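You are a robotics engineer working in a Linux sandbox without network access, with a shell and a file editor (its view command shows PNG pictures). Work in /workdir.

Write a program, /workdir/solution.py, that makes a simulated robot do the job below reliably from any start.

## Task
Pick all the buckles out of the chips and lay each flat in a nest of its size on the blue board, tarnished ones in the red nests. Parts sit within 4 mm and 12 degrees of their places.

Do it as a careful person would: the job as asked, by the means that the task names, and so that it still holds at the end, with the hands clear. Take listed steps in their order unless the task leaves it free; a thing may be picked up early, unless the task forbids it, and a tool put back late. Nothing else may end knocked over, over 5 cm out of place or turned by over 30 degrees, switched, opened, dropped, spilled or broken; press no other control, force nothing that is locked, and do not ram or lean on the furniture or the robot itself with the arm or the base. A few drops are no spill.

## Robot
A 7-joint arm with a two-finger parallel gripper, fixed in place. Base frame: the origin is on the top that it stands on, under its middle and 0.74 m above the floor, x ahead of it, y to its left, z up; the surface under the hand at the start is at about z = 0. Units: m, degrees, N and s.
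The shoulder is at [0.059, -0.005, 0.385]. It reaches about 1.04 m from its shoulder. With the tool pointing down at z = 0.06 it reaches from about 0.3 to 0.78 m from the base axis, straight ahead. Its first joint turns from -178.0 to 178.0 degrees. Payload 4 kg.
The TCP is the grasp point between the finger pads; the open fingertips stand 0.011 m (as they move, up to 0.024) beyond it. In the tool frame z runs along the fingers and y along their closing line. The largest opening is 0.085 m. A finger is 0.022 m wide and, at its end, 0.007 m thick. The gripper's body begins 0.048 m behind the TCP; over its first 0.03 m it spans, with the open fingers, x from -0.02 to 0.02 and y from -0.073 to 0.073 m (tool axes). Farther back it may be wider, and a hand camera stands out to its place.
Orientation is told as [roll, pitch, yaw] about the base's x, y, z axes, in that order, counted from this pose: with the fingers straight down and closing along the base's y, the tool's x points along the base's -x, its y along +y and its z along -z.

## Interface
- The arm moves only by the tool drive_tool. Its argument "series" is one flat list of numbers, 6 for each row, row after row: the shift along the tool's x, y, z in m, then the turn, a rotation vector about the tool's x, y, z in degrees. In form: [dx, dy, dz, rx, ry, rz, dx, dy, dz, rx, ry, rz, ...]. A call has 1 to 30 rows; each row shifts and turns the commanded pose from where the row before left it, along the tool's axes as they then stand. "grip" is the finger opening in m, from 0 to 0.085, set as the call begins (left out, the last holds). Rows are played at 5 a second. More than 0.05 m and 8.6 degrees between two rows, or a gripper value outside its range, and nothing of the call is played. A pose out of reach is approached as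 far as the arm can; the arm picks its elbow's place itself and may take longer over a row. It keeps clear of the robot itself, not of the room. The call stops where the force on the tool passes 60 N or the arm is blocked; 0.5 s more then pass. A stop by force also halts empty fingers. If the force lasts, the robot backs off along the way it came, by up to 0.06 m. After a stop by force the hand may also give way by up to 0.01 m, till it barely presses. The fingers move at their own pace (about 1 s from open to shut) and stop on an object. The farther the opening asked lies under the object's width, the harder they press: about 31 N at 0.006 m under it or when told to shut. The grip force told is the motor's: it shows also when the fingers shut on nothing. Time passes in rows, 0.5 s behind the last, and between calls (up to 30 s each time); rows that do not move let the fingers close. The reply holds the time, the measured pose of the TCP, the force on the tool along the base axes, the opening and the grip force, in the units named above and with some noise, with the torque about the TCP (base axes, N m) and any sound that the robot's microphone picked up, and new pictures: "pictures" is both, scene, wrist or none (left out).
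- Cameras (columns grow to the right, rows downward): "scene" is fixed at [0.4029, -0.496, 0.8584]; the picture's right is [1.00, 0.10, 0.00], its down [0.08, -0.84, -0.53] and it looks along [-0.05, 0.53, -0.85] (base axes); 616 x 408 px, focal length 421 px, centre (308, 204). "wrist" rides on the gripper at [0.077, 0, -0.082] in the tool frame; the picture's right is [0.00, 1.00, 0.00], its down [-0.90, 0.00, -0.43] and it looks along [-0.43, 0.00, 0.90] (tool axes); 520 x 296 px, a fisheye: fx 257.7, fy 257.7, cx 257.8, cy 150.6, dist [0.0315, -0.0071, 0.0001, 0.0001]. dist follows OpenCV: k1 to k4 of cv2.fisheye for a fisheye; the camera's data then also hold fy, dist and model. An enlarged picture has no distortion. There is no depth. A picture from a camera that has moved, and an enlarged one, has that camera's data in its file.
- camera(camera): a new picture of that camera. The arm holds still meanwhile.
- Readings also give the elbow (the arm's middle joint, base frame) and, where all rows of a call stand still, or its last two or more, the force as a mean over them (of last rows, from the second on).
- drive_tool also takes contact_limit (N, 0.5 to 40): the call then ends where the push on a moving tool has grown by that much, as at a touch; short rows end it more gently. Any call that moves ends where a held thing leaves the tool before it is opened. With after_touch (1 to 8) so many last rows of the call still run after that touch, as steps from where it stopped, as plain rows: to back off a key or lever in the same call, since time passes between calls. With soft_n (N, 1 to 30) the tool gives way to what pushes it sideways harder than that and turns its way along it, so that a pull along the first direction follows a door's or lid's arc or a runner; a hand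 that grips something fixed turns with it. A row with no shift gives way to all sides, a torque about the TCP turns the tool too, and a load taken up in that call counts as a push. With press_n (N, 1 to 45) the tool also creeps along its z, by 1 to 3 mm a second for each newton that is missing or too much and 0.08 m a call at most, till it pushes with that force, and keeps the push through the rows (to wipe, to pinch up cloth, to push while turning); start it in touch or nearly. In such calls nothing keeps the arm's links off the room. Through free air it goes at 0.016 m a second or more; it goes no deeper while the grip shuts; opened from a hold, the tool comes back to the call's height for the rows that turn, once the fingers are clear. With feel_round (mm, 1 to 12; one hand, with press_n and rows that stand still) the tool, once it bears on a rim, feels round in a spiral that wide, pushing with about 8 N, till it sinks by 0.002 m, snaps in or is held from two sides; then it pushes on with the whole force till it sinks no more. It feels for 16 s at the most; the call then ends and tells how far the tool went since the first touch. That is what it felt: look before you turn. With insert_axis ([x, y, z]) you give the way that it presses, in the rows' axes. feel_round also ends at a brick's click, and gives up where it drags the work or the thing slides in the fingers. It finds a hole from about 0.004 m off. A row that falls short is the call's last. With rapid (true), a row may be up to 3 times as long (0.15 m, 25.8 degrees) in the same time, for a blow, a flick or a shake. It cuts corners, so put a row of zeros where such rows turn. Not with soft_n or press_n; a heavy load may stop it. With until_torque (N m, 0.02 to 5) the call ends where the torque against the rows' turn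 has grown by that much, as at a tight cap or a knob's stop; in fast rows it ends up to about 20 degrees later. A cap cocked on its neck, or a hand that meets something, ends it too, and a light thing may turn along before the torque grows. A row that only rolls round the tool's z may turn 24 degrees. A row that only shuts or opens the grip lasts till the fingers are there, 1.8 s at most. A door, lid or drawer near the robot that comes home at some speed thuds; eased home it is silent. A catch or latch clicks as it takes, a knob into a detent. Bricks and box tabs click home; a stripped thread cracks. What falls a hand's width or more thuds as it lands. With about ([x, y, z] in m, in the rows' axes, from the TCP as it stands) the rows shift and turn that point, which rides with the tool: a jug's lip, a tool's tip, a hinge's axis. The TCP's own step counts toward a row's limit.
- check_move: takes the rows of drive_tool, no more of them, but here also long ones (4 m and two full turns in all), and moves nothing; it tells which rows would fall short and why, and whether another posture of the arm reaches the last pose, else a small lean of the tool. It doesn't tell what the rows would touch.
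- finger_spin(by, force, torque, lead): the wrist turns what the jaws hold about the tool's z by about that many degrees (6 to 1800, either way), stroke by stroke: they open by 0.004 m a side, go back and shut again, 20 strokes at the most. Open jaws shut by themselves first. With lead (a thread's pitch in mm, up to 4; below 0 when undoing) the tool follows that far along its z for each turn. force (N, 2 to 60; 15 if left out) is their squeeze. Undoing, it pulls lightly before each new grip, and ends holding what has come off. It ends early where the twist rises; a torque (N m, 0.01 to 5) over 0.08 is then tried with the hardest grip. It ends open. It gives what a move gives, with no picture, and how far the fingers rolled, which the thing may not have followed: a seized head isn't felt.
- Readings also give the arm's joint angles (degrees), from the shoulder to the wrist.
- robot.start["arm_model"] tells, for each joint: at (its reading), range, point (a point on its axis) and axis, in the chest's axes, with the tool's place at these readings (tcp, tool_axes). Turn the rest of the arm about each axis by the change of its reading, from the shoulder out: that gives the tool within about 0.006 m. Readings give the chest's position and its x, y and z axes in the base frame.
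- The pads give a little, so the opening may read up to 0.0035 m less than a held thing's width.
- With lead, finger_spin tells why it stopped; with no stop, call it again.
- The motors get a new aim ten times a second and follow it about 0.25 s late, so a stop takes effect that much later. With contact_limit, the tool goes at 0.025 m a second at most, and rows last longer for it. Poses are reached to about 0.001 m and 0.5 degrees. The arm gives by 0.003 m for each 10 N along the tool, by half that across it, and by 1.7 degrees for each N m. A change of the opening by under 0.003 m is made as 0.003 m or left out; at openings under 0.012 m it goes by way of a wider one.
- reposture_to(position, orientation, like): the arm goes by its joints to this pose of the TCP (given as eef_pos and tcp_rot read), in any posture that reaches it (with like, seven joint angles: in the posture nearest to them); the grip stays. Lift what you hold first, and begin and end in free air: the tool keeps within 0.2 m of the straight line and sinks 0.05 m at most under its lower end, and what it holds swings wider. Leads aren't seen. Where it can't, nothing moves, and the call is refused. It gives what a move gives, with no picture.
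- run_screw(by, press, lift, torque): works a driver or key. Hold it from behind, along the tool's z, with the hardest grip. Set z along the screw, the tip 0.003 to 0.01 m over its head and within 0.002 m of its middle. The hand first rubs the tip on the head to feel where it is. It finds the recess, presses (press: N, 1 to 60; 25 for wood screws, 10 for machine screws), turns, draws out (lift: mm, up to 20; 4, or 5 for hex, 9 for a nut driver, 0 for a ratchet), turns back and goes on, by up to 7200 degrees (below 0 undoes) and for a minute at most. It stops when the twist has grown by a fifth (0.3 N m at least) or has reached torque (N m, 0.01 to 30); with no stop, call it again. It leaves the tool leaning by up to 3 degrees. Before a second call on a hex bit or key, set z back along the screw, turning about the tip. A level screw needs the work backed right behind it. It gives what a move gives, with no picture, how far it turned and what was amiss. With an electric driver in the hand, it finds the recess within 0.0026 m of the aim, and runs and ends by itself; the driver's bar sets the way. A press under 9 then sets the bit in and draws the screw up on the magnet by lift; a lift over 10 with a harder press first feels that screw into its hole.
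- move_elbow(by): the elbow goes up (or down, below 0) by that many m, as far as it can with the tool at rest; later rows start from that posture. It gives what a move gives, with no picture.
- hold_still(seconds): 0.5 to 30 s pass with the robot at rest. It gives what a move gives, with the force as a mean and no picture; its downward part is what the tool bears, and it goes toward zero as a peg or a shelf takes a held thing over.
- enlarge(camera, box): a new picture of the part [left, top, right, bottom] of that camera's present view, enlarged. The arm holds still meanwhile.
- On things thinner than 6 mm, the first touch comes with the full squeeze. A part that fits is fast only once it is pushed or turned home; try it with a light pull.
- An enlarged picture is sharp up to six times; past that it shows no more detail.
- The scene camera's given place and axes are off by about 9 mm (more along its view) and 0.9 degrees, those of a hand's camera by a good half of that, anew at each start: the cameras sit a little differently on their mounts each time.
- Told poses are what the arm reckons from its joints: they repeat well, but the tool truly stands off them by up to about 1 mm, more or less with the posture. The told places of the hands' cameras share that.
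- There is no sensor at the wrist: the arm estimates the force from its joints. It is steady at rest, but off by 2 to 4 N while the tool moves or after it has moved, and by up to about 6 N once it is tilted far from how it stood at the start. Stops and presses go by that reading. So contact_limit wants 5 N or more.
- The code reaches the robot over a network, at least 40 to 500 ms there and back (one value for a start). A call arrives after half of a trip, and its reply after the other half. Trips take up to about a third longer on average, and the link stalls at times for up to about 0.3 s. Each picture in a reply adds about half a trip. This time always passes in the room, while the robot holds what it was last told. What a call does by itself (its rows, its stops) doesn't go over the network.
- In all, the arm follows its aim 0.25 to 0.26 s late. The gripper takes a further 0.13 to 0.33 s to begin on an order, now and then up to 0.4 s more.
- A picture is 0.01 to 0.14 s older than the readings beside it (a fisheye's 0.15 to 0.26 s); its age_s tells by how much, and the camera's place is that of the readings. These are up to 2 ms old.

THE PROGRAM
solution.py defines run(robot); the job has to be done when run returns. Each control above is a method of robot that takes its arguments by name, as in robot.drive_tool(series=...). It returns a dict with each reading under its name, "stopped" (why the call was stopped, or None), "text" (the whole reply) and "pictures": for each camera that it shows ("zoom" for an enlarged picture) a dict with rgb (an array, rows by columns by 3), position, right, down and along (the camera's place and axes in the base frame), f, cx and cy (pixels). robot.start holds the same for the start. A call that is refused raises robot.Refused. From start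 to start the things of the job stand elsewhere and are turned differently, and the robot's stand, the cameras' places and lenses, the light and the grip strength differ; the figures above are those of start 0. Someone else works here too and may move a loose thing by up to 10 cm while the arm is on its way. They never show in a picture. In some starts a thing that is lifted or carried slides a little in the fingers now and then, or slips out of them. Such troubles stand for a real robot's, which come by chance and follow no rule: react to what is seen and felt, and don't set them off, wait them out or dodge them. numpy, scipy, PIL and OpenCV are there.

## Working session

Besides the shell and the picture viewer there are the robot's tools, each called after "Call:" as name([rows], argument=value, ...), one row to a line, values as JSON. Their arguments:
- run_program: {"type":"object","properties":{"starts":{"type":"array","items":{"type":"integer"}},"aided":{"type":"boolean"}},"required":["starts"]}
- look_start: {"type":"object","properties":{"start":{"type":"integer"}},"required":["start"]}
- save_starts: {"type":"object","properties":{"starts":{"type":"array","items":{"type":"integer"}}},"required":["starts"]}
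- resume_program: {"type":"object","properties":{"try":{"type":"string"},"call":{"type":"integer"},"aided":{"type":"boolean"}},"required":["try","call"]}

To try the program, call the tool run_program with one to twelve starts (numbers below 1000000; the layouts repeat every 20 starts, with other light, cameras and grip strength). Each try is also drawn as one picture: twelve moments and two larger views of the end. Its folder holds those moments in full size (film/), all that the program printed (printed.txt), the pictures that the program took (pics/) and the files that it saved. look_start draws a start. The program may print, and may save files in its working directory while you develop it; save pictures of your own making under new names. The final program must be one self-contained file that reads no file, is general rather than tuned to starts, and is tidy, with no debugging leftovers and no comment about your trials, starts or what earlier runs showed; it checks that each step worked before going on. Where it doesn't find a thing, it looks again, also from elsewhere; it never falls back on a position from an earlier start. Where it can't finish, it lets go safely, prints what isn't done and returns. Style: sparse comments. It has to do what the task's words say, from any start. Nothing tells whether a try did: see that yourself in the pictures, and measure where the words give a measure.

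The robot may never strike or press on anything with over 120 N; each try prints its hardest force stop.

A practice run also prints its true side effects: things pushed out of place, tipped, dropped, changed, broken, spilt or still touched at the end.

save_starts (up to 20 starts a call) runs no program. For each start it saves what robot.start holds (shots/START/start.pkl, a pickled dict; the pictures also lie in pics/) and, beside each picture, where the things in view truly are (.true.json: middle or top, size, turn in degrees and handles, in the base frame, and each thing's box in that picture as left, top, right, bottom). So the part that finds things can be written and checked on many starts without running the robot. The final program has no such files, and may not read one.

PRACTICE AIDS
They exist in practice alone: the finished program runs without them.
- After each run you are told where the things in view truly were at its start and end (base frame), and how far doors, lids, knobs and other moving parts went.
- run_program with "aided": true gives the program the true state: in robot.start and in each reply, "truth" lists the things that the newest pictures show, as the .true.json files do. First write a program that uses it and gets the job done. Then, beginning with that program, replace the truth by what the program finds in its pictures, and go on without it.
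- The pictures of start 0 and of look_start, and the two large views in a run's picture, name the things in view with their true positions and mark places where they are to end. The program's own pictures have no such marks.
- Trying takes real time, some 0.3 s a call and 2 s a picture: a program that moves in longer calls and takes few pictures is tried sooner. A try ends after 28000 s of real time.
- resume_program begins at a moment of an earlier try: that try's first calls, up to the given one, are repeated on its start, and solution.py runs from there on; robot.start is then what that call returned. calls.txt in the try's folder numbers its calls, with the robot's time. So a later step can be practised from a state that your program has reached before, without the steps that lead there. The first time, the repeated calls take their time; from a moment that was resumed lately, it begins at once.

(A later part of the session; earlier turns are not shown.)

```bash
cd /workdir && ls && wc -l src/* && cat build.py && cat src/a_geometry.py src/b_robot.py
```

```text
ba0.py
build.py
cal.pkl
core.py
data.py
e1.py
e2.py
fitboard.py
fitbuckle.py
fp.py
head.py
keep_011.py
kin.py
lg.sh
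lh.sh
lib.py
m.py
p1.py
pics
runs
shots
solution.py
src
src_011
src_014
src_016
src_018
start0
sub.py
t1.py
t10.py
t11.py
t12.py
t13.py
t14.py
t15.py
t16.py
t17.py
t18.py
t19.py
t2.py
t20.py
t21.py
t22.py
t23.py
t24.py
t25.py
t26.py
t27.py
t28.py
t29.py
t3.py
t30.py
t31.py
t32.py
t33.py
t34.py
t35.py
t36.py
t37.py
t4.py
t5.py
t6.py
t7.py
t8.py
t9.py
truemount.pkl
v
why.py
x_chips.py
x_collect.py
x_exp.py
x_full.py
x_hard.py
x_tidy.py
  137 src/a_geometry.py
  130 src/b_robot.py
  177 src/c_view.py
  272 src/d_kit.py
  238 src/e_buckle.py
  251 src/f_arm.py
  173 src/g_grip.py
  570 src/h_job.py
 1948 total
import sys, glob, re
DEV = '''
import time as _time
_LOG = []
def note(*a):
    if not _LOG: _LOG.extend([open('log.txt', 'w'), _time.time()])
    _LOG[0].write('%4d ' % (_time.time() - _LOG[1]) + ' '.join(str(x) for x in a) + '\\n'); _LOG[0].flush()
    if _time.time() - _LOG[1] > LIMIT: raise KeyboardInterrupt
LIMIT = 3600
def truth(job, point, nest=None):
    things = [k for k in job.arm.shot.get('truth') or [] if apart(k['centre'], point) < 0.03]
    if not things: return ''
    k = min(things, key=lambda k: np.linalg.norm(k['centre'] - point))
    if nest: return f"| TRUE {((job.room.board.pose @ nest.seat).local(k['centre']) / MM).round(1)} yaw {wrap(k['yaw'] - job.room.board.pose.yaw):.0f} tilt {k['tilt']} z {k['foot_top_z']}"
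    return f"| true {k['name'][:4]} {(np.array(k['centre']) / MM).round()} yaw {k['yaw']} tilt {k['tilt']}"
def robot_keys(arm): return set(arm.robot.start) | {'stopped', 'text', 'pictures', 'truth'}
_KEPT = []
def keep(job, tag, b, v):
    if tag == 'inspect' and len(b.guesses) < 7 and b.score > 0.5: return
    import pickle, os
    os.makedirs('views', exist_ok=True); _KEPT.append(0)
    pickle.dump(dict(tag=tag, t=int(_time.time() - _LOG[1]), size=b.size, pose=(b.pose.p, b.pose.R), guesses=[(g.p, g.R) for g in b.guesses], pic=dict(job.arm.shot['pictures']['zoom']), tool=(v.tool.p, v.tool.R), opening=v.opening, mount=v.mount.copy(), gains=job.arm.gains, truth=job.arm.shot.get('truth'), board=(job.room.board.pose.p, job.room.board.pose.R)), open('views/%03d.pkl' % len(_KEPT), 'wb'))
np.set_printoptions(suppress=True, linewidth=200, legacy='1.25')
'''
TAIL = '''
_run = run
def run(robot):
    try: _run(robot)
    except KeyboardInterrupt: print('TIME LIMIT')
    except Exception:
        import traceback; open('error.txt', 'w').write(traceback.format_exc()); print('CRASH', traceback.format_exc().splitlines()[-1])
'''
parts = sorted(glob.glob('/workdir/src/[a-y]_*.py'))
text = ''.join(open(p).read() for p in parts)
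mode = sys.argv[1] if len(sys.argv) > 1 else 'dev'
if mode == 'final':
    open('/workdir/solution.py', 'w').write(''.join(l for l in text.splitlines(True) if '# DEV' not in l))
else:
    open('/workdir/core.py', 'w').write(text + '\n\ndef note(*a): print(*a)\nnp.set_printoptions(suppress=True, linewidth=200, legacy="1.25")\n')
    if mode != 'core':
        open('/workdir/solution.py', 'w').write(text + DEV + (open(mode).read() if mode != 'dev' else '') + TAIL)
"""Picks the buckles out of the chips and lays each in a nest of its size on the blue board."""
import contextlib
import copy
import itertools

import cv2
import numpy as np
from scipy import fft
from scipy.optimize import least_squares
from scipy.spatial.transform import Rotation

MM = 0.001
UP = np.array([0.0, 0.0, 1.0])
DOWN = np.diag([-1.0, 1.0, -1.0])


# ---------------------------------------------------------------- geometry

def turn(vector):
    return cv2.Rodrigues(np.asarray(vector, float))[0]


def turn_vector(R):
    return Rotation.from_matrix(R).as_rotvec()


def about(axis, degrees):
    return turn(np.eye(3)['xyz'.index(axis)] * np.radians(degrees))


def unit(v):
    return v / (np.linalg.norm(v, axis=-1, keepdims=True) + 1e-12)


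def bearing(v):
    return np.degrees(np.arctan2(v[1], v[0]))


def wrap(degrees):
    return (degrees + 180) % 360 - 180


def apart(a, b):
    return np.hypot(a[0] - b[0], a[1] - b[1])


def swing(a, b):
    """The rotation vector of the shortest turn from direction a to direction b."""
    axis = np.cross(a, b)
    return unit(axis) * np.arctan2(np.linalg.norm(axis), a @ b)


def aimed(heading, lean=0.0):
    """Tool axes with the camera looking along the heading and the wrist leaning that way."""
    return about('z', heading) @ DOWN @ about('y', lean)


class Pose:
    def __init__(self, p=(0, 0, 0), R=np.eye(3)):
        self.p, self.R = np.array(p, float), R

    def __matmul__(self, other):
        return Pose(self(other.p), self.R @ other.R)

    def __call__(self, points):
        return np.asarray(points) @ self.R.T + self.p

    def local(self, points):
        return (np.asarray(points) - self.p) @ self.R

    def inverse(self):
        return Pose(-self.p @ self.R, self.R.T)

    def shifted(self, by):
        return Pose(self.p + by, self.R)

    def at_height(self, z):
        return Pose((self.p[0], self.p[1], z), self.R)

    def nudged(self, by):
        return self @ Pose(by[:3], turn(by[3:6]))

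    @property
    def yaw(self):
        return bearing((turn(swing(self.R[:, 2], UP)) @ self.R)[:, 0])

    @property
    def tilt(self):
        return np.degrees(np.arccos(np.clip(self.R[2, 2], -1, 1)))


def box(xs, ys, zs):
    return np.sort([xs, ys, zs], axis=1).T


def box_gap(points, corners):
    d = np.maximum(corners[0] - points, points - corners[1])
    return np.linalg.norm(np.maximum(d, 0), axis=-1) + np.minimum(d.max(-1), 0)


def box_points(corners, step):
    axes = [np.linspace(a, b, 2 + int((b - a) / step)) for a, b in corners.T]
    grid = np.stack(np.meshgrid(*axes), -1).reshape(-1, 3)
    return grid[box_gap(grid, corners) > -1e-9]


def hidden(eye, points, boxes):
    """Which of the points lie behind one of the boxes."""
    slope = 1 / (eye - points + 1e-12)
    result = np.zeros(len(points), bool)
    for low, high in boxes:
        a, b = (low + 0.15 * MM - points) * slope, (high - 0.15 * MM - points) * slope
        enter, leave = np.minimum(a, b).max(1), np.maximum(a, b).min(1)
        result |= (leave > enter) & (leave > 0) & (enter < 1)
    return result


def rounded(half_width, y0, y1, r0, r1, step):
    """Points round a rounded rectangle, with their outward normals."""
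    corners = [(half_width - r1, y1 - r1, r1), (r1 - half_width, y1 - r1, r1),
               (r0 - half_width, y0 + r0, r0), (half_width - r0, y0 + r0, r0)]
    points, normals = [], []
    for i, (x, y, r) in enumerate(corners):
        count = max(1, round(r * np.pi / 2 / step))
        for angle in (i + (np.arange(count) + 0.5) / count) * np.pi / 2:
            normals.append(np.array([np.cos(angle), np.sin(angle)]))
            points.append((x, y) + r * normals[-1])
        normal = np.array([np.cos((i + 1) * np.pi / 2), np.sin((i + 1) * np.pi / 2)])
        x2, y2, r2 = corners[(i + 1) % 4]
        a, b = (x, y) + r * normal, (x2, y2) + r2 * normal
        count = round(np.linalg.norm(b - a) / step)
        for share in (np.arange(count) + 0.5) / max(count, 1):
            normals.append(normal)
            points.append(a + share * (b - a))
    return np.array(points), np.array(normals)


# ---------------------------------------------------------------- the robot's own shape

SHOULDER = np.array([0.06, 0.0, 0.385])
UPPER_ARM, FOREARM, WRIST_TO_TCP = 0.421, 0.314, 0.31
BASE_PLATE = box((-0.08, 0.12), (-0.13, 0.22), (0.0685, 0.10))
BASE_POSTS = [((0.0, 0.0), 0.115, 0.0, 0.07), ((0.06, 0.0), 0.06, 0.1, 0.45),
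              ((-0.058, 0.175), 0.034, 0.1, 1.2), ((-0.058, 0.175), 0.045, 0.1, 0.108)]
CAMERA = Pose((0.0768, 0.0, -0.0814), about('y', -25.5) @ about('z', 90))
WIDE_OPEN = 0.085
PAD = 0.011


def fingertip(opening):
    """How far the fingertips stand beyond the TCP."""
    return 0.011 + 0.05715 * (np.sqrt(1 - (opening / 0.1143 - 0.0924) ** 2) - 0.759)


def hand_boxes(opening):
    tip, inner, links = fingertip(opening), opening / 2, 0.052 + opening / 4
    boxes = [box((-PAD, PAD), (s * inner, s * (inner + 0.0075)), (tip - 0.038, tip)) for s in (-1, 1)]
    boxes += [box((-0.0135, 0.0135), (s * inner, s * (inner + 0.02)), (-0.04, tip - 0.036)) for s in (-1, 1)]
    return boxes + [box((-0.0175, 0.0175), (-links, links), (-0.057, -0.036)),
                    box((-0.0195, 0.0195), (-links, links), (-0.10, -0.057)),
                    box((-0.035, 0.035), (-0.035, 0.035), (-0.16, -0.10)),
                    box((0.058, 0.096), (-0.016, 0.016), (-0.10, -0.066)),
                    box((0.03, 0.08), (-0.05, 0.05), (-0.165, -0.14)),
                    box((-0.052, -0.033), (-0.017, 0.017), (-0.117, -0.08))]


class Hand:
    """The hand and wrist as points with radii, in the tool frame."""
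    shapes = {}

    def __init__(self, opening):
        boxes = hand_boxes(opening)
        self.fingers = np.vstack([box_points(b, 0.004) for b in boxes[:2]])
        ends = np.vstack([box_points(b, 1.5 * MM) for b in boxes[:2]])
        self.tips = ends[ends[:, 2] > fingertip(opening) - 0.013]
        self.soles = ends[ends[:, 2] > fingertip(opening) - 1e-6][::3]
        body = np.vstack([box_points(b, 0.008) for b in boxes[2:]])
        wrist = [(0, 0, z) for z in np.arange(-0.19, -0.33, -0.02)]
        self.body = np.vstack([body, wrist])
        self.radii = np.r_[np.zeros(len(body)), np.full(len(wrist), 0.048)]

    @classmethod
    def at(cls, opening):
        key = round(opening / MM)
        if key not in cls.shapes:
            cls.shapes[key] = cls(key * MM)
        return cls.shapes[key]


def wrist_of(tool):
    return tool.p - WRIST_TO_TCP * tool.R[:, 2]


def high_elbow(tool):
    """The highest place of the elbow, from the shoulder."""
    arm = wrist_of(tool) - SHOULDER
    span = np.linalg.norm(arm)
    along = min((UPPER_ARM ** 2 - FOREARM ** 2 + span ** 2) / (2 * span), UPPER_ARM)
    return unit(arm) * along + unit(UP - arm * arm[2] / span ** 2) * np.sqrt(UPPER_ARM ** 2 - along ** 2)


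def within_reach(tool):
    """Whether the arm gets there without folding its wrist too far or tipping back over its shoulder."""
    arm, elbow = wrist_of(tool) - SHOULDER, high_elbow(tool)
    return (0.256 < np.linalg.norm(arm) < 0.715 and np.hypot(*arm[:2]) > 0.17 and elbow[:2] @ unit(arm[:2]) > 0.06
            and unit(arm - elbow) @ tool.R[:, 2] > np.cos(np.radians(108)))


def base_gap(points):
    gap = box_gap(points, BASE_PLATE)
    for centre, radius, bottom, top in BASE_POSTS:
        beside = np.linalg.norm(points[:, :2] - centre, axis=1) - radius
        gap = np.minimum(gap, np.maximum.reduce([beside, bottom - points[:, 2], points[:, 2] - top]))
    return gap


def lean_and_heading(R):
    lean = swing(-UP, R[:, 2])
    return lean, bearing(-(turn(-lean) @ R)[:, 0])


def azimuth(tool):
    return bearing(wrist_of(tool) - SHOULDER)


def winding(tool):
    """The hand's heading against the arm's; the last joint ends where it passes 0 or 360."""
    return (lean_and_heading(tool.R)[1] - azimuth(tool)) % 360


def between(a, b, step, degrees, twist=None):
    """Evenly spaced poses from a to b, the heading changing by twist on the way."""
    (lean_a, heading_a), (lean_b, heading_b) = lean_and_heading(a.R), lean_and_heading(b.R)
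    if twist is None:
        twist = wrap(heading_b - heading_a)
    angle = np.hypot(twist, np.degrees(np.linalg.norm(lean_b - lean_a))) * 1.05
    count = max(1, int(np.ceil(max(np.linalg.norm(b.p - a.p) / step, angle / degrees))))
    return [Pose(a.p + s * (b.p - a.p), turn(lean_a + s * (lean_b - lean_a)) @ aimed(heading_a + s * twist))
            for s in np.arange(1, count + 1) / count]


def way_between(a, b, step=0.035, degrees=8):
    """The poses from one stop to another, each given as a pose and its winding."""
    return between(a[0], b[0], step, degrees, b[1] - a[1] + wrap(azimuth(b[0]) - azimuth(a[0])))


def stops_between(a, b, count, spread, random):
    """Stops drawn round the way from a to b, the smallest detours first."""
    leans, stops = [lean_and_heading(stop[0].R)[0] for stop in (a, b)], []
    for share in random.uniform(-0.3, 1.3, count):
        along, leaning, wound = np.clip(share + random.normal(0, (0, 0.3, 0.3)), 0, 1)
        place = a[0].p + along * (b[0].p - a[0].p) + spread * (random.normal(size=3) + 0.7 * UP)
        lean = turn((leans[0] + leaning * (leans[1] - leans[0])) * min(random.uniform(0, 1.5), 1))
        wound = a[1] + wound * (b[1] - a[1])
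        stops.append((Pose(place, lean @ aimed(wound + azimuth(Pose(place, lean @ DOWN)))), wound))
    return sorted(stops, key=lambda stop: effort(a, stop) + effort(stop, b))


def effort(a, b):
    return np.linalg.norm(np.r_[a[0].p - b[0].p, 0.3 * (a[0].R[:, 2] - b[0].R[:, 2]), (a[1] - b[1]) / 500])


def rows_along(start, path):
    steps = [a.inverse() @ b for a, b in zip([start] + path, path)]
    return [[float(x) for x in np.r_[s.p, np.degrees(turn_vector(s.R))]] for s in steps]
```

```bash
cd /workdir && cat src/c_view.py src/d_kit.py
```

```text
# ---------------------------------------------------------------- pictures

class View:
    """A picture with its camera; mount corrects the camera's told pose and gains its colour cast."""

    def __init__(self, picture, tool=None, opening=WIDE_OPEN, mount=np.zeros(6), gains=np.ones(3)):
        axes = np.array([picture['right'], picture['down'], picture['along']], float).T
        u, _, vt = np.linalg.svd(axes)
        self.told = Pose(picture['position'], u @ vt)
        self.rgb = (picture['rgb'] * gains).astype(np.float32)
        self.f, self.centre = picture['f'], np.array([picture['cx'], picture['cy']])
        self.dist = picture['dist'] if picture.get('model') == 'fisheye' else None
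        self.size = np.array(self.rgb.shape[1::-1])
        self.tool, self.opening, self.mount = tool, opening, mount
        self.cache = {}

    @property
    def pose(self):
        return self.told.nudged(self.mount)

    def project(self, points, pose=None):
        q = (pose or self.pose).local(points)
        if self.dist is None:
            return self.centre + self.f * q[..., :2] / np.maximum(q[..., 2:], 1e-4)
        r = np.linalg.norm(q[..., :2], axis=-1, keepdims=True) + 1e-12
        angle = np.arctan2(r, q[..., 2:])
        bent = angle * np.polyval([*self.dist[::-1], 1], angle ** 2)
        return self.centre + self.f * q[..., :2] * bent / r

    def inside(self, pixels, margin=2):
        return ((pixels > margin) & (pixels < self.size - 1 - margin)).all(-1)

    def shows(self, points):
        """Which points are in the picture and not behind the hand or the base plate."""
        eye = self.pose.p
        seen = self.inside(self.project(points)) & ~hidden(eye, points, [BASE_PLATE])
        if self.tool is not None:
            grown = [b + [[-MM], [MM]] for b in hand_boxes(self.opening)[:6]]
            seen &= ~hidden(self.tool.local(eye), self.tool.local(points), grown)
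        return seen

    def sample(self, image, pixels):
        pixels = np.asarray(pixels, np.float32)
        if pixels.size == 0:
            return np.zeros(pixels.shape[:-1] + image.shape[2:])
        if pixels.ndim == 2:
            return self.sample(image, pixels[None])[0]
        return cv2.remap(image, pixels[..., 0], pixels[..., 1], cv2.INTER_LINEAR, borderMode=cv2.BORDER_REPLICATE)

    def colour(self, name):
        if 'blue' not in self.cache:
            smooth = cv2.GaussianBlur(self.rgb / 255, (0, 0), 0.8)
            hue, saturation, value = cv2.split(cv2.cvtColor(smooth, cv2.COLOR_RGB2HSV))
            for key, middle, spread, least in COLOURS:
                mask = (np.abs(wrap(hue - middle)) < spread) & (saturation > least) & (value > 0.07)
                self.cache[key] = mask.astype(np.float32)
            self.cache['chip'] = np.maximum(self.cache['pink'], self.cache['teal'])
            self.cache['board'] = np.maximum(self.cache['blue'], self.cache['red'])
            red, green, blue = cv2.split(np.log(smooth + 0.05))
            self.cache['redness'] = np.log((smooth[..., 0] + 0.1) / (smooth[..., 1] + 0.1))
            self.cache['tarnish'] = np.minimum((red - blue) / 2, green - blue)
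        return self.cache[name]

    @property
    def gradients(self):
        """The structure tensor of the logarithmic colours."""
        if 'gradients' not in self.cache:
            image = cv2.GaussianBlur(np.log(self.rgb + 20), (0, 0), 0.9)
            gy, gx = np.gradient(image, axis=(0, 1))
            self.cache['gradients'] = np.dstack([(gx * gx).mean(2), (gx * gy).mean(2), (gy * gy).mean(2)])
        return self.cache['gradients']

    def edge_strength(self, pixels, normals):
        xx, xy, yy = np.moveaxis(self.sample(self.gradients, pixels), -1, 0)
        nx, ny = normals[..., 0], normals[..., 1]
        across = np.maximum(xx * nx * nx + 2 * xy * nx * ny + yy * ny * ny, 0)
        return np.maximum(np.sqrt(across) - np.sqrt(np.maximum(xx + yy - across, 0)), 0)

    def outline(self, points, tangents, pose=None):
        pixels = self.project(points, pose)
        along = unit(self.project(points + 1e-4 * tangents, pose) - pixels)
        return pixels, along[:, ::-1] * (1, -1)


COLOURS = [('blue', 225, 22, 0.25), ('red', 5, 15, 0.45), ('pink', 346, 11, 0.36), ('teal', 168, 24, 0.40)]


def fit_edges(model, start, spread, reaches, contrast):
    """Moves the parameters until the model's edges lie on the pictures' edges.

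    model(x) gives (view, camera pose, points, tangents) for each picture; spread is how far
    each parameter is expected to be from start, and reaches how many metres to search."""
    x = np.array(start, float)
    spread = np.asarray(spread, float)
    for reach in reaches:
        now = model(x)
        tried = [model(x + d) for d in np.diag(spread * 1e-3)]
        slopes, offsets, likelihoods, widths = [], [], [], []
        for i, (view, camera, points, tangents) in enumerate(now):
            if len(points) == 0:
                continue
            pixels, normals = view.outline(points, tangents, camera)
            width = max(0.7, reach * view.f / np.linalg.norm(points.mean(0) - camera.p) / 2)
            steps = np.linspace(-2.5 * width, 2.5 * width, 41)
            profile = view.edge_strength(pixels[:, None] + steps[:, None] * normals[:, None], normals[:, None])
            profile = cv2.GaussianBlur(profile.astype(np.float32), (5, 1), 0.25 / (steps[1] - steps[0]) + 0.3)
            before, middle, after = profile[:, :-2], profile[:, 1:-1], profile[:, 2:]
            peak = (middle > before) & (middle >= after) & view.inside(pixels)[:, None]
            shift = np.clip((after - before) / (4 * middle - 2 * before - 2 * after + 1e-9), -0.5, 0.5)
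            offsets.append(steps[1:-1] + shift * (steps[1] - steps[0]))
            likelihoods.append(peak * middle ** 2 / (middle ** 2 + contrast ** 2) * (1 + np.minimum(middle / contrast, 4)) / 3)
            slopes.append(np.stack([((view.project(t[i][2], t[i][1]) - pixels) * normals).sum(1) for t in tried], 1) * 1e3)
            widths.append(np.full(len(points), width))
        if not slopes:
            break
        J, offset, likelihood = np.vstack(slopes), np.vstack(offsets), np.vstack(likelihoods)
        width, step = np.concatenate(widths), np.zeros(len(x))
        for _ in range(4):
            weight = likelihood * np.exp(-0.5 * ((offset - (J @ step)[:, None]) / width[:, None]) ** 2)
            weight /= (weight.sum(1, keepdims=True) + 0.15) * (2 * width[:, None]) ** 2
            normal = J.T @ (J * weight.sum(1, keepdims=True)) + np.eye(len(x))
            step = np.linalg.solve(normal, J.T @ (weight * offset).sum(1) - (x - start) / spread)
        x += step * spread
    return x


def edge_support(view, points, tangents, contrast):
    """For each point, from 0 to 1, how clearly an edge of its direction runs through it."""
    pixels, normals = view.outline(points, tangents)
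    strength = view.edge_strength(pixels, normals)
    return strength ** 2 / (strength ** 2 + contrast ** 2)


def best_outline(poses, points, inward, views):
    """The pose at which a grey or white thing's outline parts it best from the green table."""
    total = np.zeros(len(poses))
    for view in views:
        seen = view.shows(poses[len(poses) // 2](points))
        for side in (1, -1):
            places = np.stack([pose(points[seen] + side * inward[seen]) for pose in poses])
            total += side * np.clip(view.sample(view.colour('redness'), view.project(places)), -0.2, 0.02).sum(1)
    return poses[int(total.argmax())]


def floor_grid(centre, half, step, z):
    xs = np.arange(-half, half + step / 2, step)
    x, y = np.meshgrid(xs + centre[0], xs + centre[1])
    return np.dstack([x, y, np.full_like(x, z)])


def colour_map(views, name, grid):
    """On a grid of places, the share of the pictures that show that colour there, and where any shows them."""
    total, count = np.zeros(grid.shape[:2], np.float32), np.zeros(grid.shape[:2], np.float32)
    for view in views:
        seen = view.shows(grid.reshape(-1, 3)).reshape(grid.shape[:2])
        total += seen * view.sample(view.colour(name), view.project(grid))
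        count += seen
    return total / np.maximum(count, 1), count > 0


def best_placement(grid, maps, pattern, half):
    """The level pose at which pattern(x, y), one weight for each map, agrees best with the maps."""
    step = grid[0, 1, 0] - grid[0, 0, 0]
    cells = int(half / step)
    patch = floor_grid((0, 0), cells * step, step, 0)
    stack = cv2.copyMakeBorder(np.dstack(maps).astype(np.float32), *[cells] * 4, cv2.BORDER_CONSTANT)
    best = (-np.inf, None)
    for yaw in range(0, 360, 3):
        local = patch @ about('z', yaw)
        template = np.dstack(pattern(local[..., 0], local[..., 1])).astype(np.float32)
        _, score, _, (column, row) = cv2.minMaxLoc(cv2.matchTemplate(stack, template, cv2.TM_CCORR))
        score /= np.maximum(template, 0).sum()
        if score > best[0]:
            best = (score, Pose(grid[row, column] * (1, 1, 0), about('z', yaw)))
    return best


# ---------------------------------------------------------------- board and tray

SIZES = {'small': np.array([28.0, 33.0, 4.0]) * MM, 'medium': np.array([35.0, 41.3, 5.0]) * MM,
         'large': np.array([45.0, 53.1, 6.0]) * MM}
BOARD_HALF = np.array([0.1495, 0.129])
BOARD_TOP, SEAT, REST, WALL_TOP = 0.0114, 0.0163, 0.018, 0.0242
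OVER_WALL = WALL_TOP + 0.7 * MM
NEST_PITCH = 0.0722
NEST_ROWS = [('small', -0.09395), ('small', -0.04197), ('medium', 0.01615), ('large', 0.0865)]
RELIEF_CELLS = 1240
BOARD_CONTRAST = 0.02
TRAY_HALF, TRAY_RIM, TRAY_FLOOR, CHIP_TOP = np.array([0.1825, 0.139]), 0.036, 0.002, 0.018


class Nest:
    def __init__(self, size, x, y, red):
        self.size, self.red = size, red
        self.place = np.array([x, y, 0.0])
        self.seat = Pose(self.place + (REST + SIZES[size][2] / 2) * UP)
        self.kind = 'tarnished' if red else size
        self.buckle, self.tries, self.grips = None, 0, None
        width, length, _ = SIZES[size] / 2
        outer, end, gap, pad = width + 4.37 * MM, length + 4.45 * MM, 0.55 * length, width - 3.25 * MM
        self.half = np.array([outer, end])
        top, stub, wall, bevel = 2.15 * MM, 3.76 * MM, 3.47 * MM, WALL_TOP - 3.3 * MM
        self.boxes = [box((-pad, pad), (-length, length), (0, SEAT))]
        lines = []
        for s in (-1, 1):
            self.boxes += [box((-outer, outer), (s * end, s * (end - top)), (0, WALL_TOP)),
                           box((-outer, outer), (s * end, s * (end - wall)), (0, bevel))]
            for y, z, half in ((end, WALL_TOP, outer), (end - top, WALL_TOP, pad), (end, BOARD_TOP, outer),
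                               (end - wall, SEAT, pad)):
                lines.append(((-0.9 * half, s * y, z), (0.9 * half, s * y, z), 8))
            lines.append(((s * pad, -gap, SEAT), (s * pad, gap, SEAT), 8))
            for t in (-1, 1):
                self.boxes += [box((t * outer, t * (outer - top)), (s * gap, s * end), (0, WALL_TOP)),
                               box((t * outer, t * (outer - stub)), (s * gap, s * end), (0, bevel))]
                for x, z in ((outer, WALL_TOP), (outer - top, WALL_TOP), (outer - stub, BOARD_TOP), (outer, BOARD_TOP)):
                    lines.append(((t * x, s * (gap + MM), z), (t * x, s * (end - 4.5 * MM), z), 4))
                lines.append(((t * (outer - 0.6 * MM), s * gap, WALL_TOP), (t * (outer - 1.4 * MM), s * gap, WALL_TOP), 2))
        self.boxes = [b + self.place for b in self.boxes]
        self.points = np.vstack([np.linspace(a, b, n) for a, b, n in lines]) + self.place
        self.tangents = np.vstack([[unit(np.subtract(b, a))] * n for a, b, n in lines])


class Board:
    """The board's x runs along its rows of nests, its y from the small nests to the large."""

    def __init__(self, pose):
        self.pose = pose
        self.nests = [Nest(size, (column - 1.5) * NEST_PITCH, y, row == 0 and column >= 2)
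                      for row, (size, y) in enumerate(NEST_ROWS) for column in range(4)]
        self.relief = np.zeros((RELIEF_CELLS, RELIEF_CELLS), np.float32)
        for corners in [np.array([(*-BOARD_HALF, 0), (*BOARD_HALF, BOARD_TOP)])] + [b for n in self.nests for b in n.boxes]:
            (x0, y0), (x1, y1) = self.cells(corners + [[-0.4 * MM], [0.4 * MM]])
            self.relief[x0:x1 + 1, y0:y1 + 1] = np.maximum(self.relief[x0:x1 + 1, y0:y1 + 1], corners[1, 2])

    @staticmethod
    def cells(local):
        return np.clip(local[:, :2] / (0.25 * MM) + RELIEF_CELLS / 2, 0, RELIEF_CELLS - 1).astype(int)

    def height(self, points):
        return self.relief[tuple(self.cells(self.pose.local(points)).T)]

    @classmethod
    def find(cls, views):
        grid = floor_grid((0.2, 0), 0.7, 0.005, SEAT)
        blue, seen = colour_map(views, 'blue', grid)
        red = colour_map(views, 'red', grid)[0]
        red_nests = [n for n in cls(Pose()).nests if n.red]

        def pattern(x, y):
            beyond = np.maximum(abs(x) - BOARD_HALF[0], abs(y) - BOARD_HALF[1])
            nests = sum((abs(x - n.place[0]) < n.half[0]) & (abs(y - n.place[1]) < n.half[1]) for n in red_nests)
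            return (beyond < 0) * (1.0 - nests) - 2.0 * ((beyond > 0) & (beyond < 0.02)), 8.0 * nests

        score, pose = best_placement(grid, [(blue - 0.3) * seen / 0.7, red], pattern, 0.23)
        note('board', round(score, 2), pose.p.round(3), round(pose.yaw))  # DEV
        return cls(pose) if score > 0.3 else None

    def edges(self, view, nests, pose=None):
        """The points and tangents of those nests that the picture shows, in the board's frame."""
        pose = pose or self.pose
        eye, points, tangents = pose.local(view.pose.p), [], []
        for nest in nests:
            near = [n for n in self.nests if apart(n.place, nest.place) < 0.071]
            seen = ~hidden(eye, nest.points, [b for n in near for b in n.boxes])
            points.append(nest.points[seen])
            tangents.append(nest.tangents[seen])
        points, tangents = np.vstack(points), np.vstack(tangents)
        plain = cv2.erode(view.colour('board'), np.ones((5, 5)))
        seen = view.shows(pose(points)) & (view.sample(plain, view.project(pose(points))) > 0.9)
        return points[seen], tangents[seen]

    def align(self, view, nests, reach):
        """The shift along the board that lays these nests best on the picture's edges, or None."""
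        points, tangents = self.edges(view, nests)
        if len(points) < 40:
            return None
        shifts = floor_grid((0, 0), reach, max(reach / 35, 0.25 * MM), 0).reshape(-1, 3)
        _, normals = view.outline(self.pose(points), tangents @ self.pose.R.T)
        strength = view.edge_strength(view.project(self.pose(points + shifts[:, None])), normals)
        return shifts[(strength ** 2 / (strength ** 2 + BOARD_CONTRAST ** 2)).mean(1).argmax()]

    def refine(self, view, nests, pose, spread, reaches):
        points, tangents = self.edges(view, nests, pose)
        camera = view.pose

        def model(x):
            moved = pose.nudged(x)
            return [(view, camera, moved(points), tangents @ moved.R.T)]

        return pose.nudged(fit_edges(model, np.zeros(6), spread, reaches, BOARD_CONTRAST))

    def seen_in(self, view, point):
        """The board's pose as this picture shows it near the point."""
        nests = [n for n in self.nests if apart(self.pose(n.place), point) < 0.1]
        return self.refine(view, nests, self.pose, [0.7 * MM, 0.7 * MM, 0.4 * MM, 1e-4, 1e-4, 0.002],
                           np.array([0.8, 0.6, 0.5]) * MM)

    def sighting(self, view, reach):
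        """Points of the board and where the picture shows them, or None."""
        shifts = [(nest.place + SEAT * UP, self.align(view, [nest], reach)) for nest in self.nests]
        shifts = [(place, shift) for place, shift in shifts if shift is not None]
        if len(shifts) < 4:
            return None
        places, shifts = map(np.array, zip(*shifts))
        pixels = view.project(self.pose(places + shifts))
        spread = np.array([0.02, 0.02, 0.01, 0.01, 0.01, 0.04])
        fit = least_squares(lambda x: np.r_[(view.project(self.pose.nudged(x)(places)) - pixels).ravel(), x / spread],
                            np.r_[np.median(shifts, axis=0), 0, 0, 0], x_scale=spread, loss='soft_l1')
        pose = self.refine(view, self.nests, self.pose.nudged(fit.x), spread, np.array([1.5, 1, 1, 0.7, 0.7]) * MM)
        points, tangents = self.edges(view, self.nests, pose)
        support = edge_support(view, pose(points), tangents @ pose.R.T, BOARD_CONTRAST).mean()
        note('  board view', len(places), len(points), support.round(2), pose.p.round(4), round(pose.yaw, 2), round(pose.tilt, 2))  # DEV
        return (view, points[::5], view.project(pose(points[::5]))) if support > 0.45 else None

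    def calibrate(self, views, mount):
        """Fits the board's pose and the camera's mount to pictures from several sides."""
        for reach in (0.024, 0.005):
            sightings = [s for s in (self.sighting(view, reach) for view in views) if s]
            if len(sightings) < 3:
                return False

            def misses(x):
                pose = self.pose.nudged([x[6], x[7], 0, 0, 0, x[8]])
                return [(view.project(pose(points), view.told.nudged(x)) - pixels) / view.f
                        * np.linalg.norm(pose(points.mean(0)) - view.told.p) for view, points, pixels in sightings]

            def residuals(x):
                return np.concatenate([np.r_[m.mean(0) / (0.5 * MM), (m - m.mean(0)).ravel() / (0.1 * MM * len(m) ** 0.5)]
                                       for m in misses(x)] + [x[:3] / 0.004, x[3:6] / 0.006])

            x = least_squares(residuals, np.r_[mount, 0, 0, 0], x_scale=0.01).x
            worst = max(np.linalg.norm(m, axis=1).mean() for m in misses(x))
            note('calibrated', (x[:3] / MM).round(2), np.degrees(x[3:6]).round(2), 'miss', [(np.linalg.norm(m, axis=1).mean() / MM).round(2) for m in misses(x)])  # DEV
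            mount[:] = x[:6]
            self.pose = self.pose.nudged([x[6], x[7], 0, 0, 0, x[8]])
        note('board at', self.pose.p.round(4), round(self.pose.yaw, 2))  # DEV
        return worst < 1.5 * MM


class Tray:
    """The tray's x runs along its length, its y away from the robot."""

    def __init__(self, pose):
        self.pose = pose if pose.R[:, 1] @ pose.p > 0 else pose @ Pose(R=about('z', 180))

    @classmethod
    def find(cls, views):
        grid = floor_grid((0.3, 0), 0.65, 0.004, 0.01)
        chips, seen = colour_map(views, 'chip', grid)
        chips += colour_map(views, 'red', grid)[0]
        heap = np.minimum(cv2.GaussianBlur(cv2.morphologyEx(chips, cv2.MORPH_CLOSE, np.ones((7, 7))), (0, 0), 1) / 0.2, 1)

        def pattern(x, y):
            beyond = np.maximum(abs(x) - TRAY_HALF[0], abs(y) - TRAY_HALF[1])
            return [1.0 * (beyond < -0.01) - 2.0 * ((beyond > 0.005) & (beyond < 0.035))]

        score, pose = best_placement(grid, [(heap - 0.3) * seen / 0.7], pattern, 0.28)
        note('tray', round(score, 2), pose.p.round(3), round(pose.yaw))  # DEV
        return cls(pose) if score > 0.3 else None

    def align(self, views, steps):
        points, normals = rounded(TRAY_HALF[0], -TRAY_HALF[1], TRAY_HALF[1], 0.012, 0.012, 0.01)
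        points, normals = np.c_[points, np.full(len(points), TRAY_RIM)], np.c_[normals, np.zeros(len(points))]
        for step in steps:
            tries = [self.pose.nudged(np.array([x, y, 0, 0, 0, 4 * yaw]) * step)
                     for x, y, yaw in itertools.product(range(-3, 4), range(-3, 4), range(-2, 3))]
            self.pose = best_outline(tries, points, -step * normals, views)
        note('tray aligned', self.pose.p.round(4), round(self.pose.yaw, 1))  # DEV

    def gains(self, views):
        """The factors on red, green and blue that make the tray's floor grey."""
        floor = self.pose(floor_grid((0, 0), 0.11, 0.002, 0.005).reshape(-1, 3))
        colours = np.vstack([view.sample(view.rgb, view.project(floor[view.shows(floor)])) for view in views])
        high, low = colours.max(1), colours.min(1)
        grey = colours[(low > 0.75 * high) & (low > 40) & (high < 235)]
        return np.median(grey.mean(1, keepdims=True) / grey, axis=0) if len(grey) > 100 else np.ones(3)

    def holds(self, point, margin=0.0):
        return (np.abs(self.pose.local(point)[..., :2]) < TRAY_HALF - margin).all(-1)


class Sheet:
    """The leaning card behind the board; its frame lies at the middle of its lower edge, z up its face."""

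    def __init__(self, board):
        self.foot = board.pose @ Pose((0.14, 0.168, 0))
        self.half = 0.33

    @property
    def pose(self):
        return self.foot @ Pose(R=about('x', -21))

    def align(self, views):
        self.half = 0.212
        lean = about('x', -21)
        lower = [((x, 0, 0), (0, 0, 1)) for x in np.linspace(-0.2, 0.2, 40)]
        sides = [((s * self.half, 0, z), (-s, 0, 0)) for s in (-1, 1) for z in np.linspace(0.01, 0.16, 20)]
        points, inward = (np.array(part) @ lean.T for part in zip(*lower, *sides))
        for step, count in ((0.005, 22), (0.002, 5)):
            tries = [self.foot.nudged(np.array([x, y, 0, 0, 0, 5 * yaw]) * step)
                     for x, y, yaw in itertools.product(range(-count, count + 1), range(-5, 6), range(-3, 4))]
            self.foot = best_outline(tries, points, 0.004 * inward, views)

    def gap(self, points):
        x, y, z = self.pose.local(points).T
        outside = np.array([abs(x) - self.half, -y, z - 0.305])
        return np.linalg.norm(np.maximum(outside, 0), axis=0) + np.minimum(outside.max(0), 0)


class Room:
    """What is known of the things that the hand has to keep clear of."""

    def __init__(self):
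        self.board = self.tray = self.sheet = None

    def ground(self, points):
        """The height of the table, tray or board under the points."""
        tray = np.where(self.tray.holds(points, 0.011), TRAY_FLOOR, TRAY_RIM * self.tray.holds(points, -0.002))
        return np.maximum(tray, self.board.height(points))

    def rise(self, points):
        """How far the points have to rise to be above the ground."""
        return (self.ground(points) - points[:, 2]).max()

    def gap(self, points):
        gap = np.minimum(base_gap(points), points[:, 2])
        if self.tray:
            beyond = (np.abs(self.tray.pose.local(points)[:, :2]) - TRAY_HALF).max(1)
            gap = np.minimum.reduce([gap, np.maximum(np.abs(beyond + 0.004) - 0.004, points[:, 2] - TRAY_RIM),
                                     np.maximum(beyond, points[:, 2] - CHIP_TOP - 0.008)])
        if self.board:
            local = self.board.pose.local(points)
            gap = np.minimum.reduce([gap, box_gap(local, box((-0.14, 0.14), (-0.12, 0.12), (0, WALL_TOP))),
                                     box_gap(local, np.array([(*-BOARD_HALF, 0), (*BOARD_HALF, BOARD_TOP)])),
                                     self.sheet.gap(points), 0.355 - local[:, 1], local[:, 0] + 0.35])
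        return gap

    def body_gap(self, tool, opening):
        """The room round all of the hand but the fingers, which only have to keep off the robot."""
        hand = Hand.at(opening)
        return min((self.gap(tool(hand.body)) - hand.radii).min(), base_gap(tool(hand.fingers)).min())

    def clearance(self, tool, opening, load=np.zeros((0, 3))):
        return min(self.body_gap(tool, opening), self.gap(tool(np.vstack([Hand.at(opening).fingers, load]))).min())

    def admits(self, tool, *openings):
        return within_reach(tool) and all(self.body_gap(tool, opening) > 2.2 * MM for opening in openings)
```

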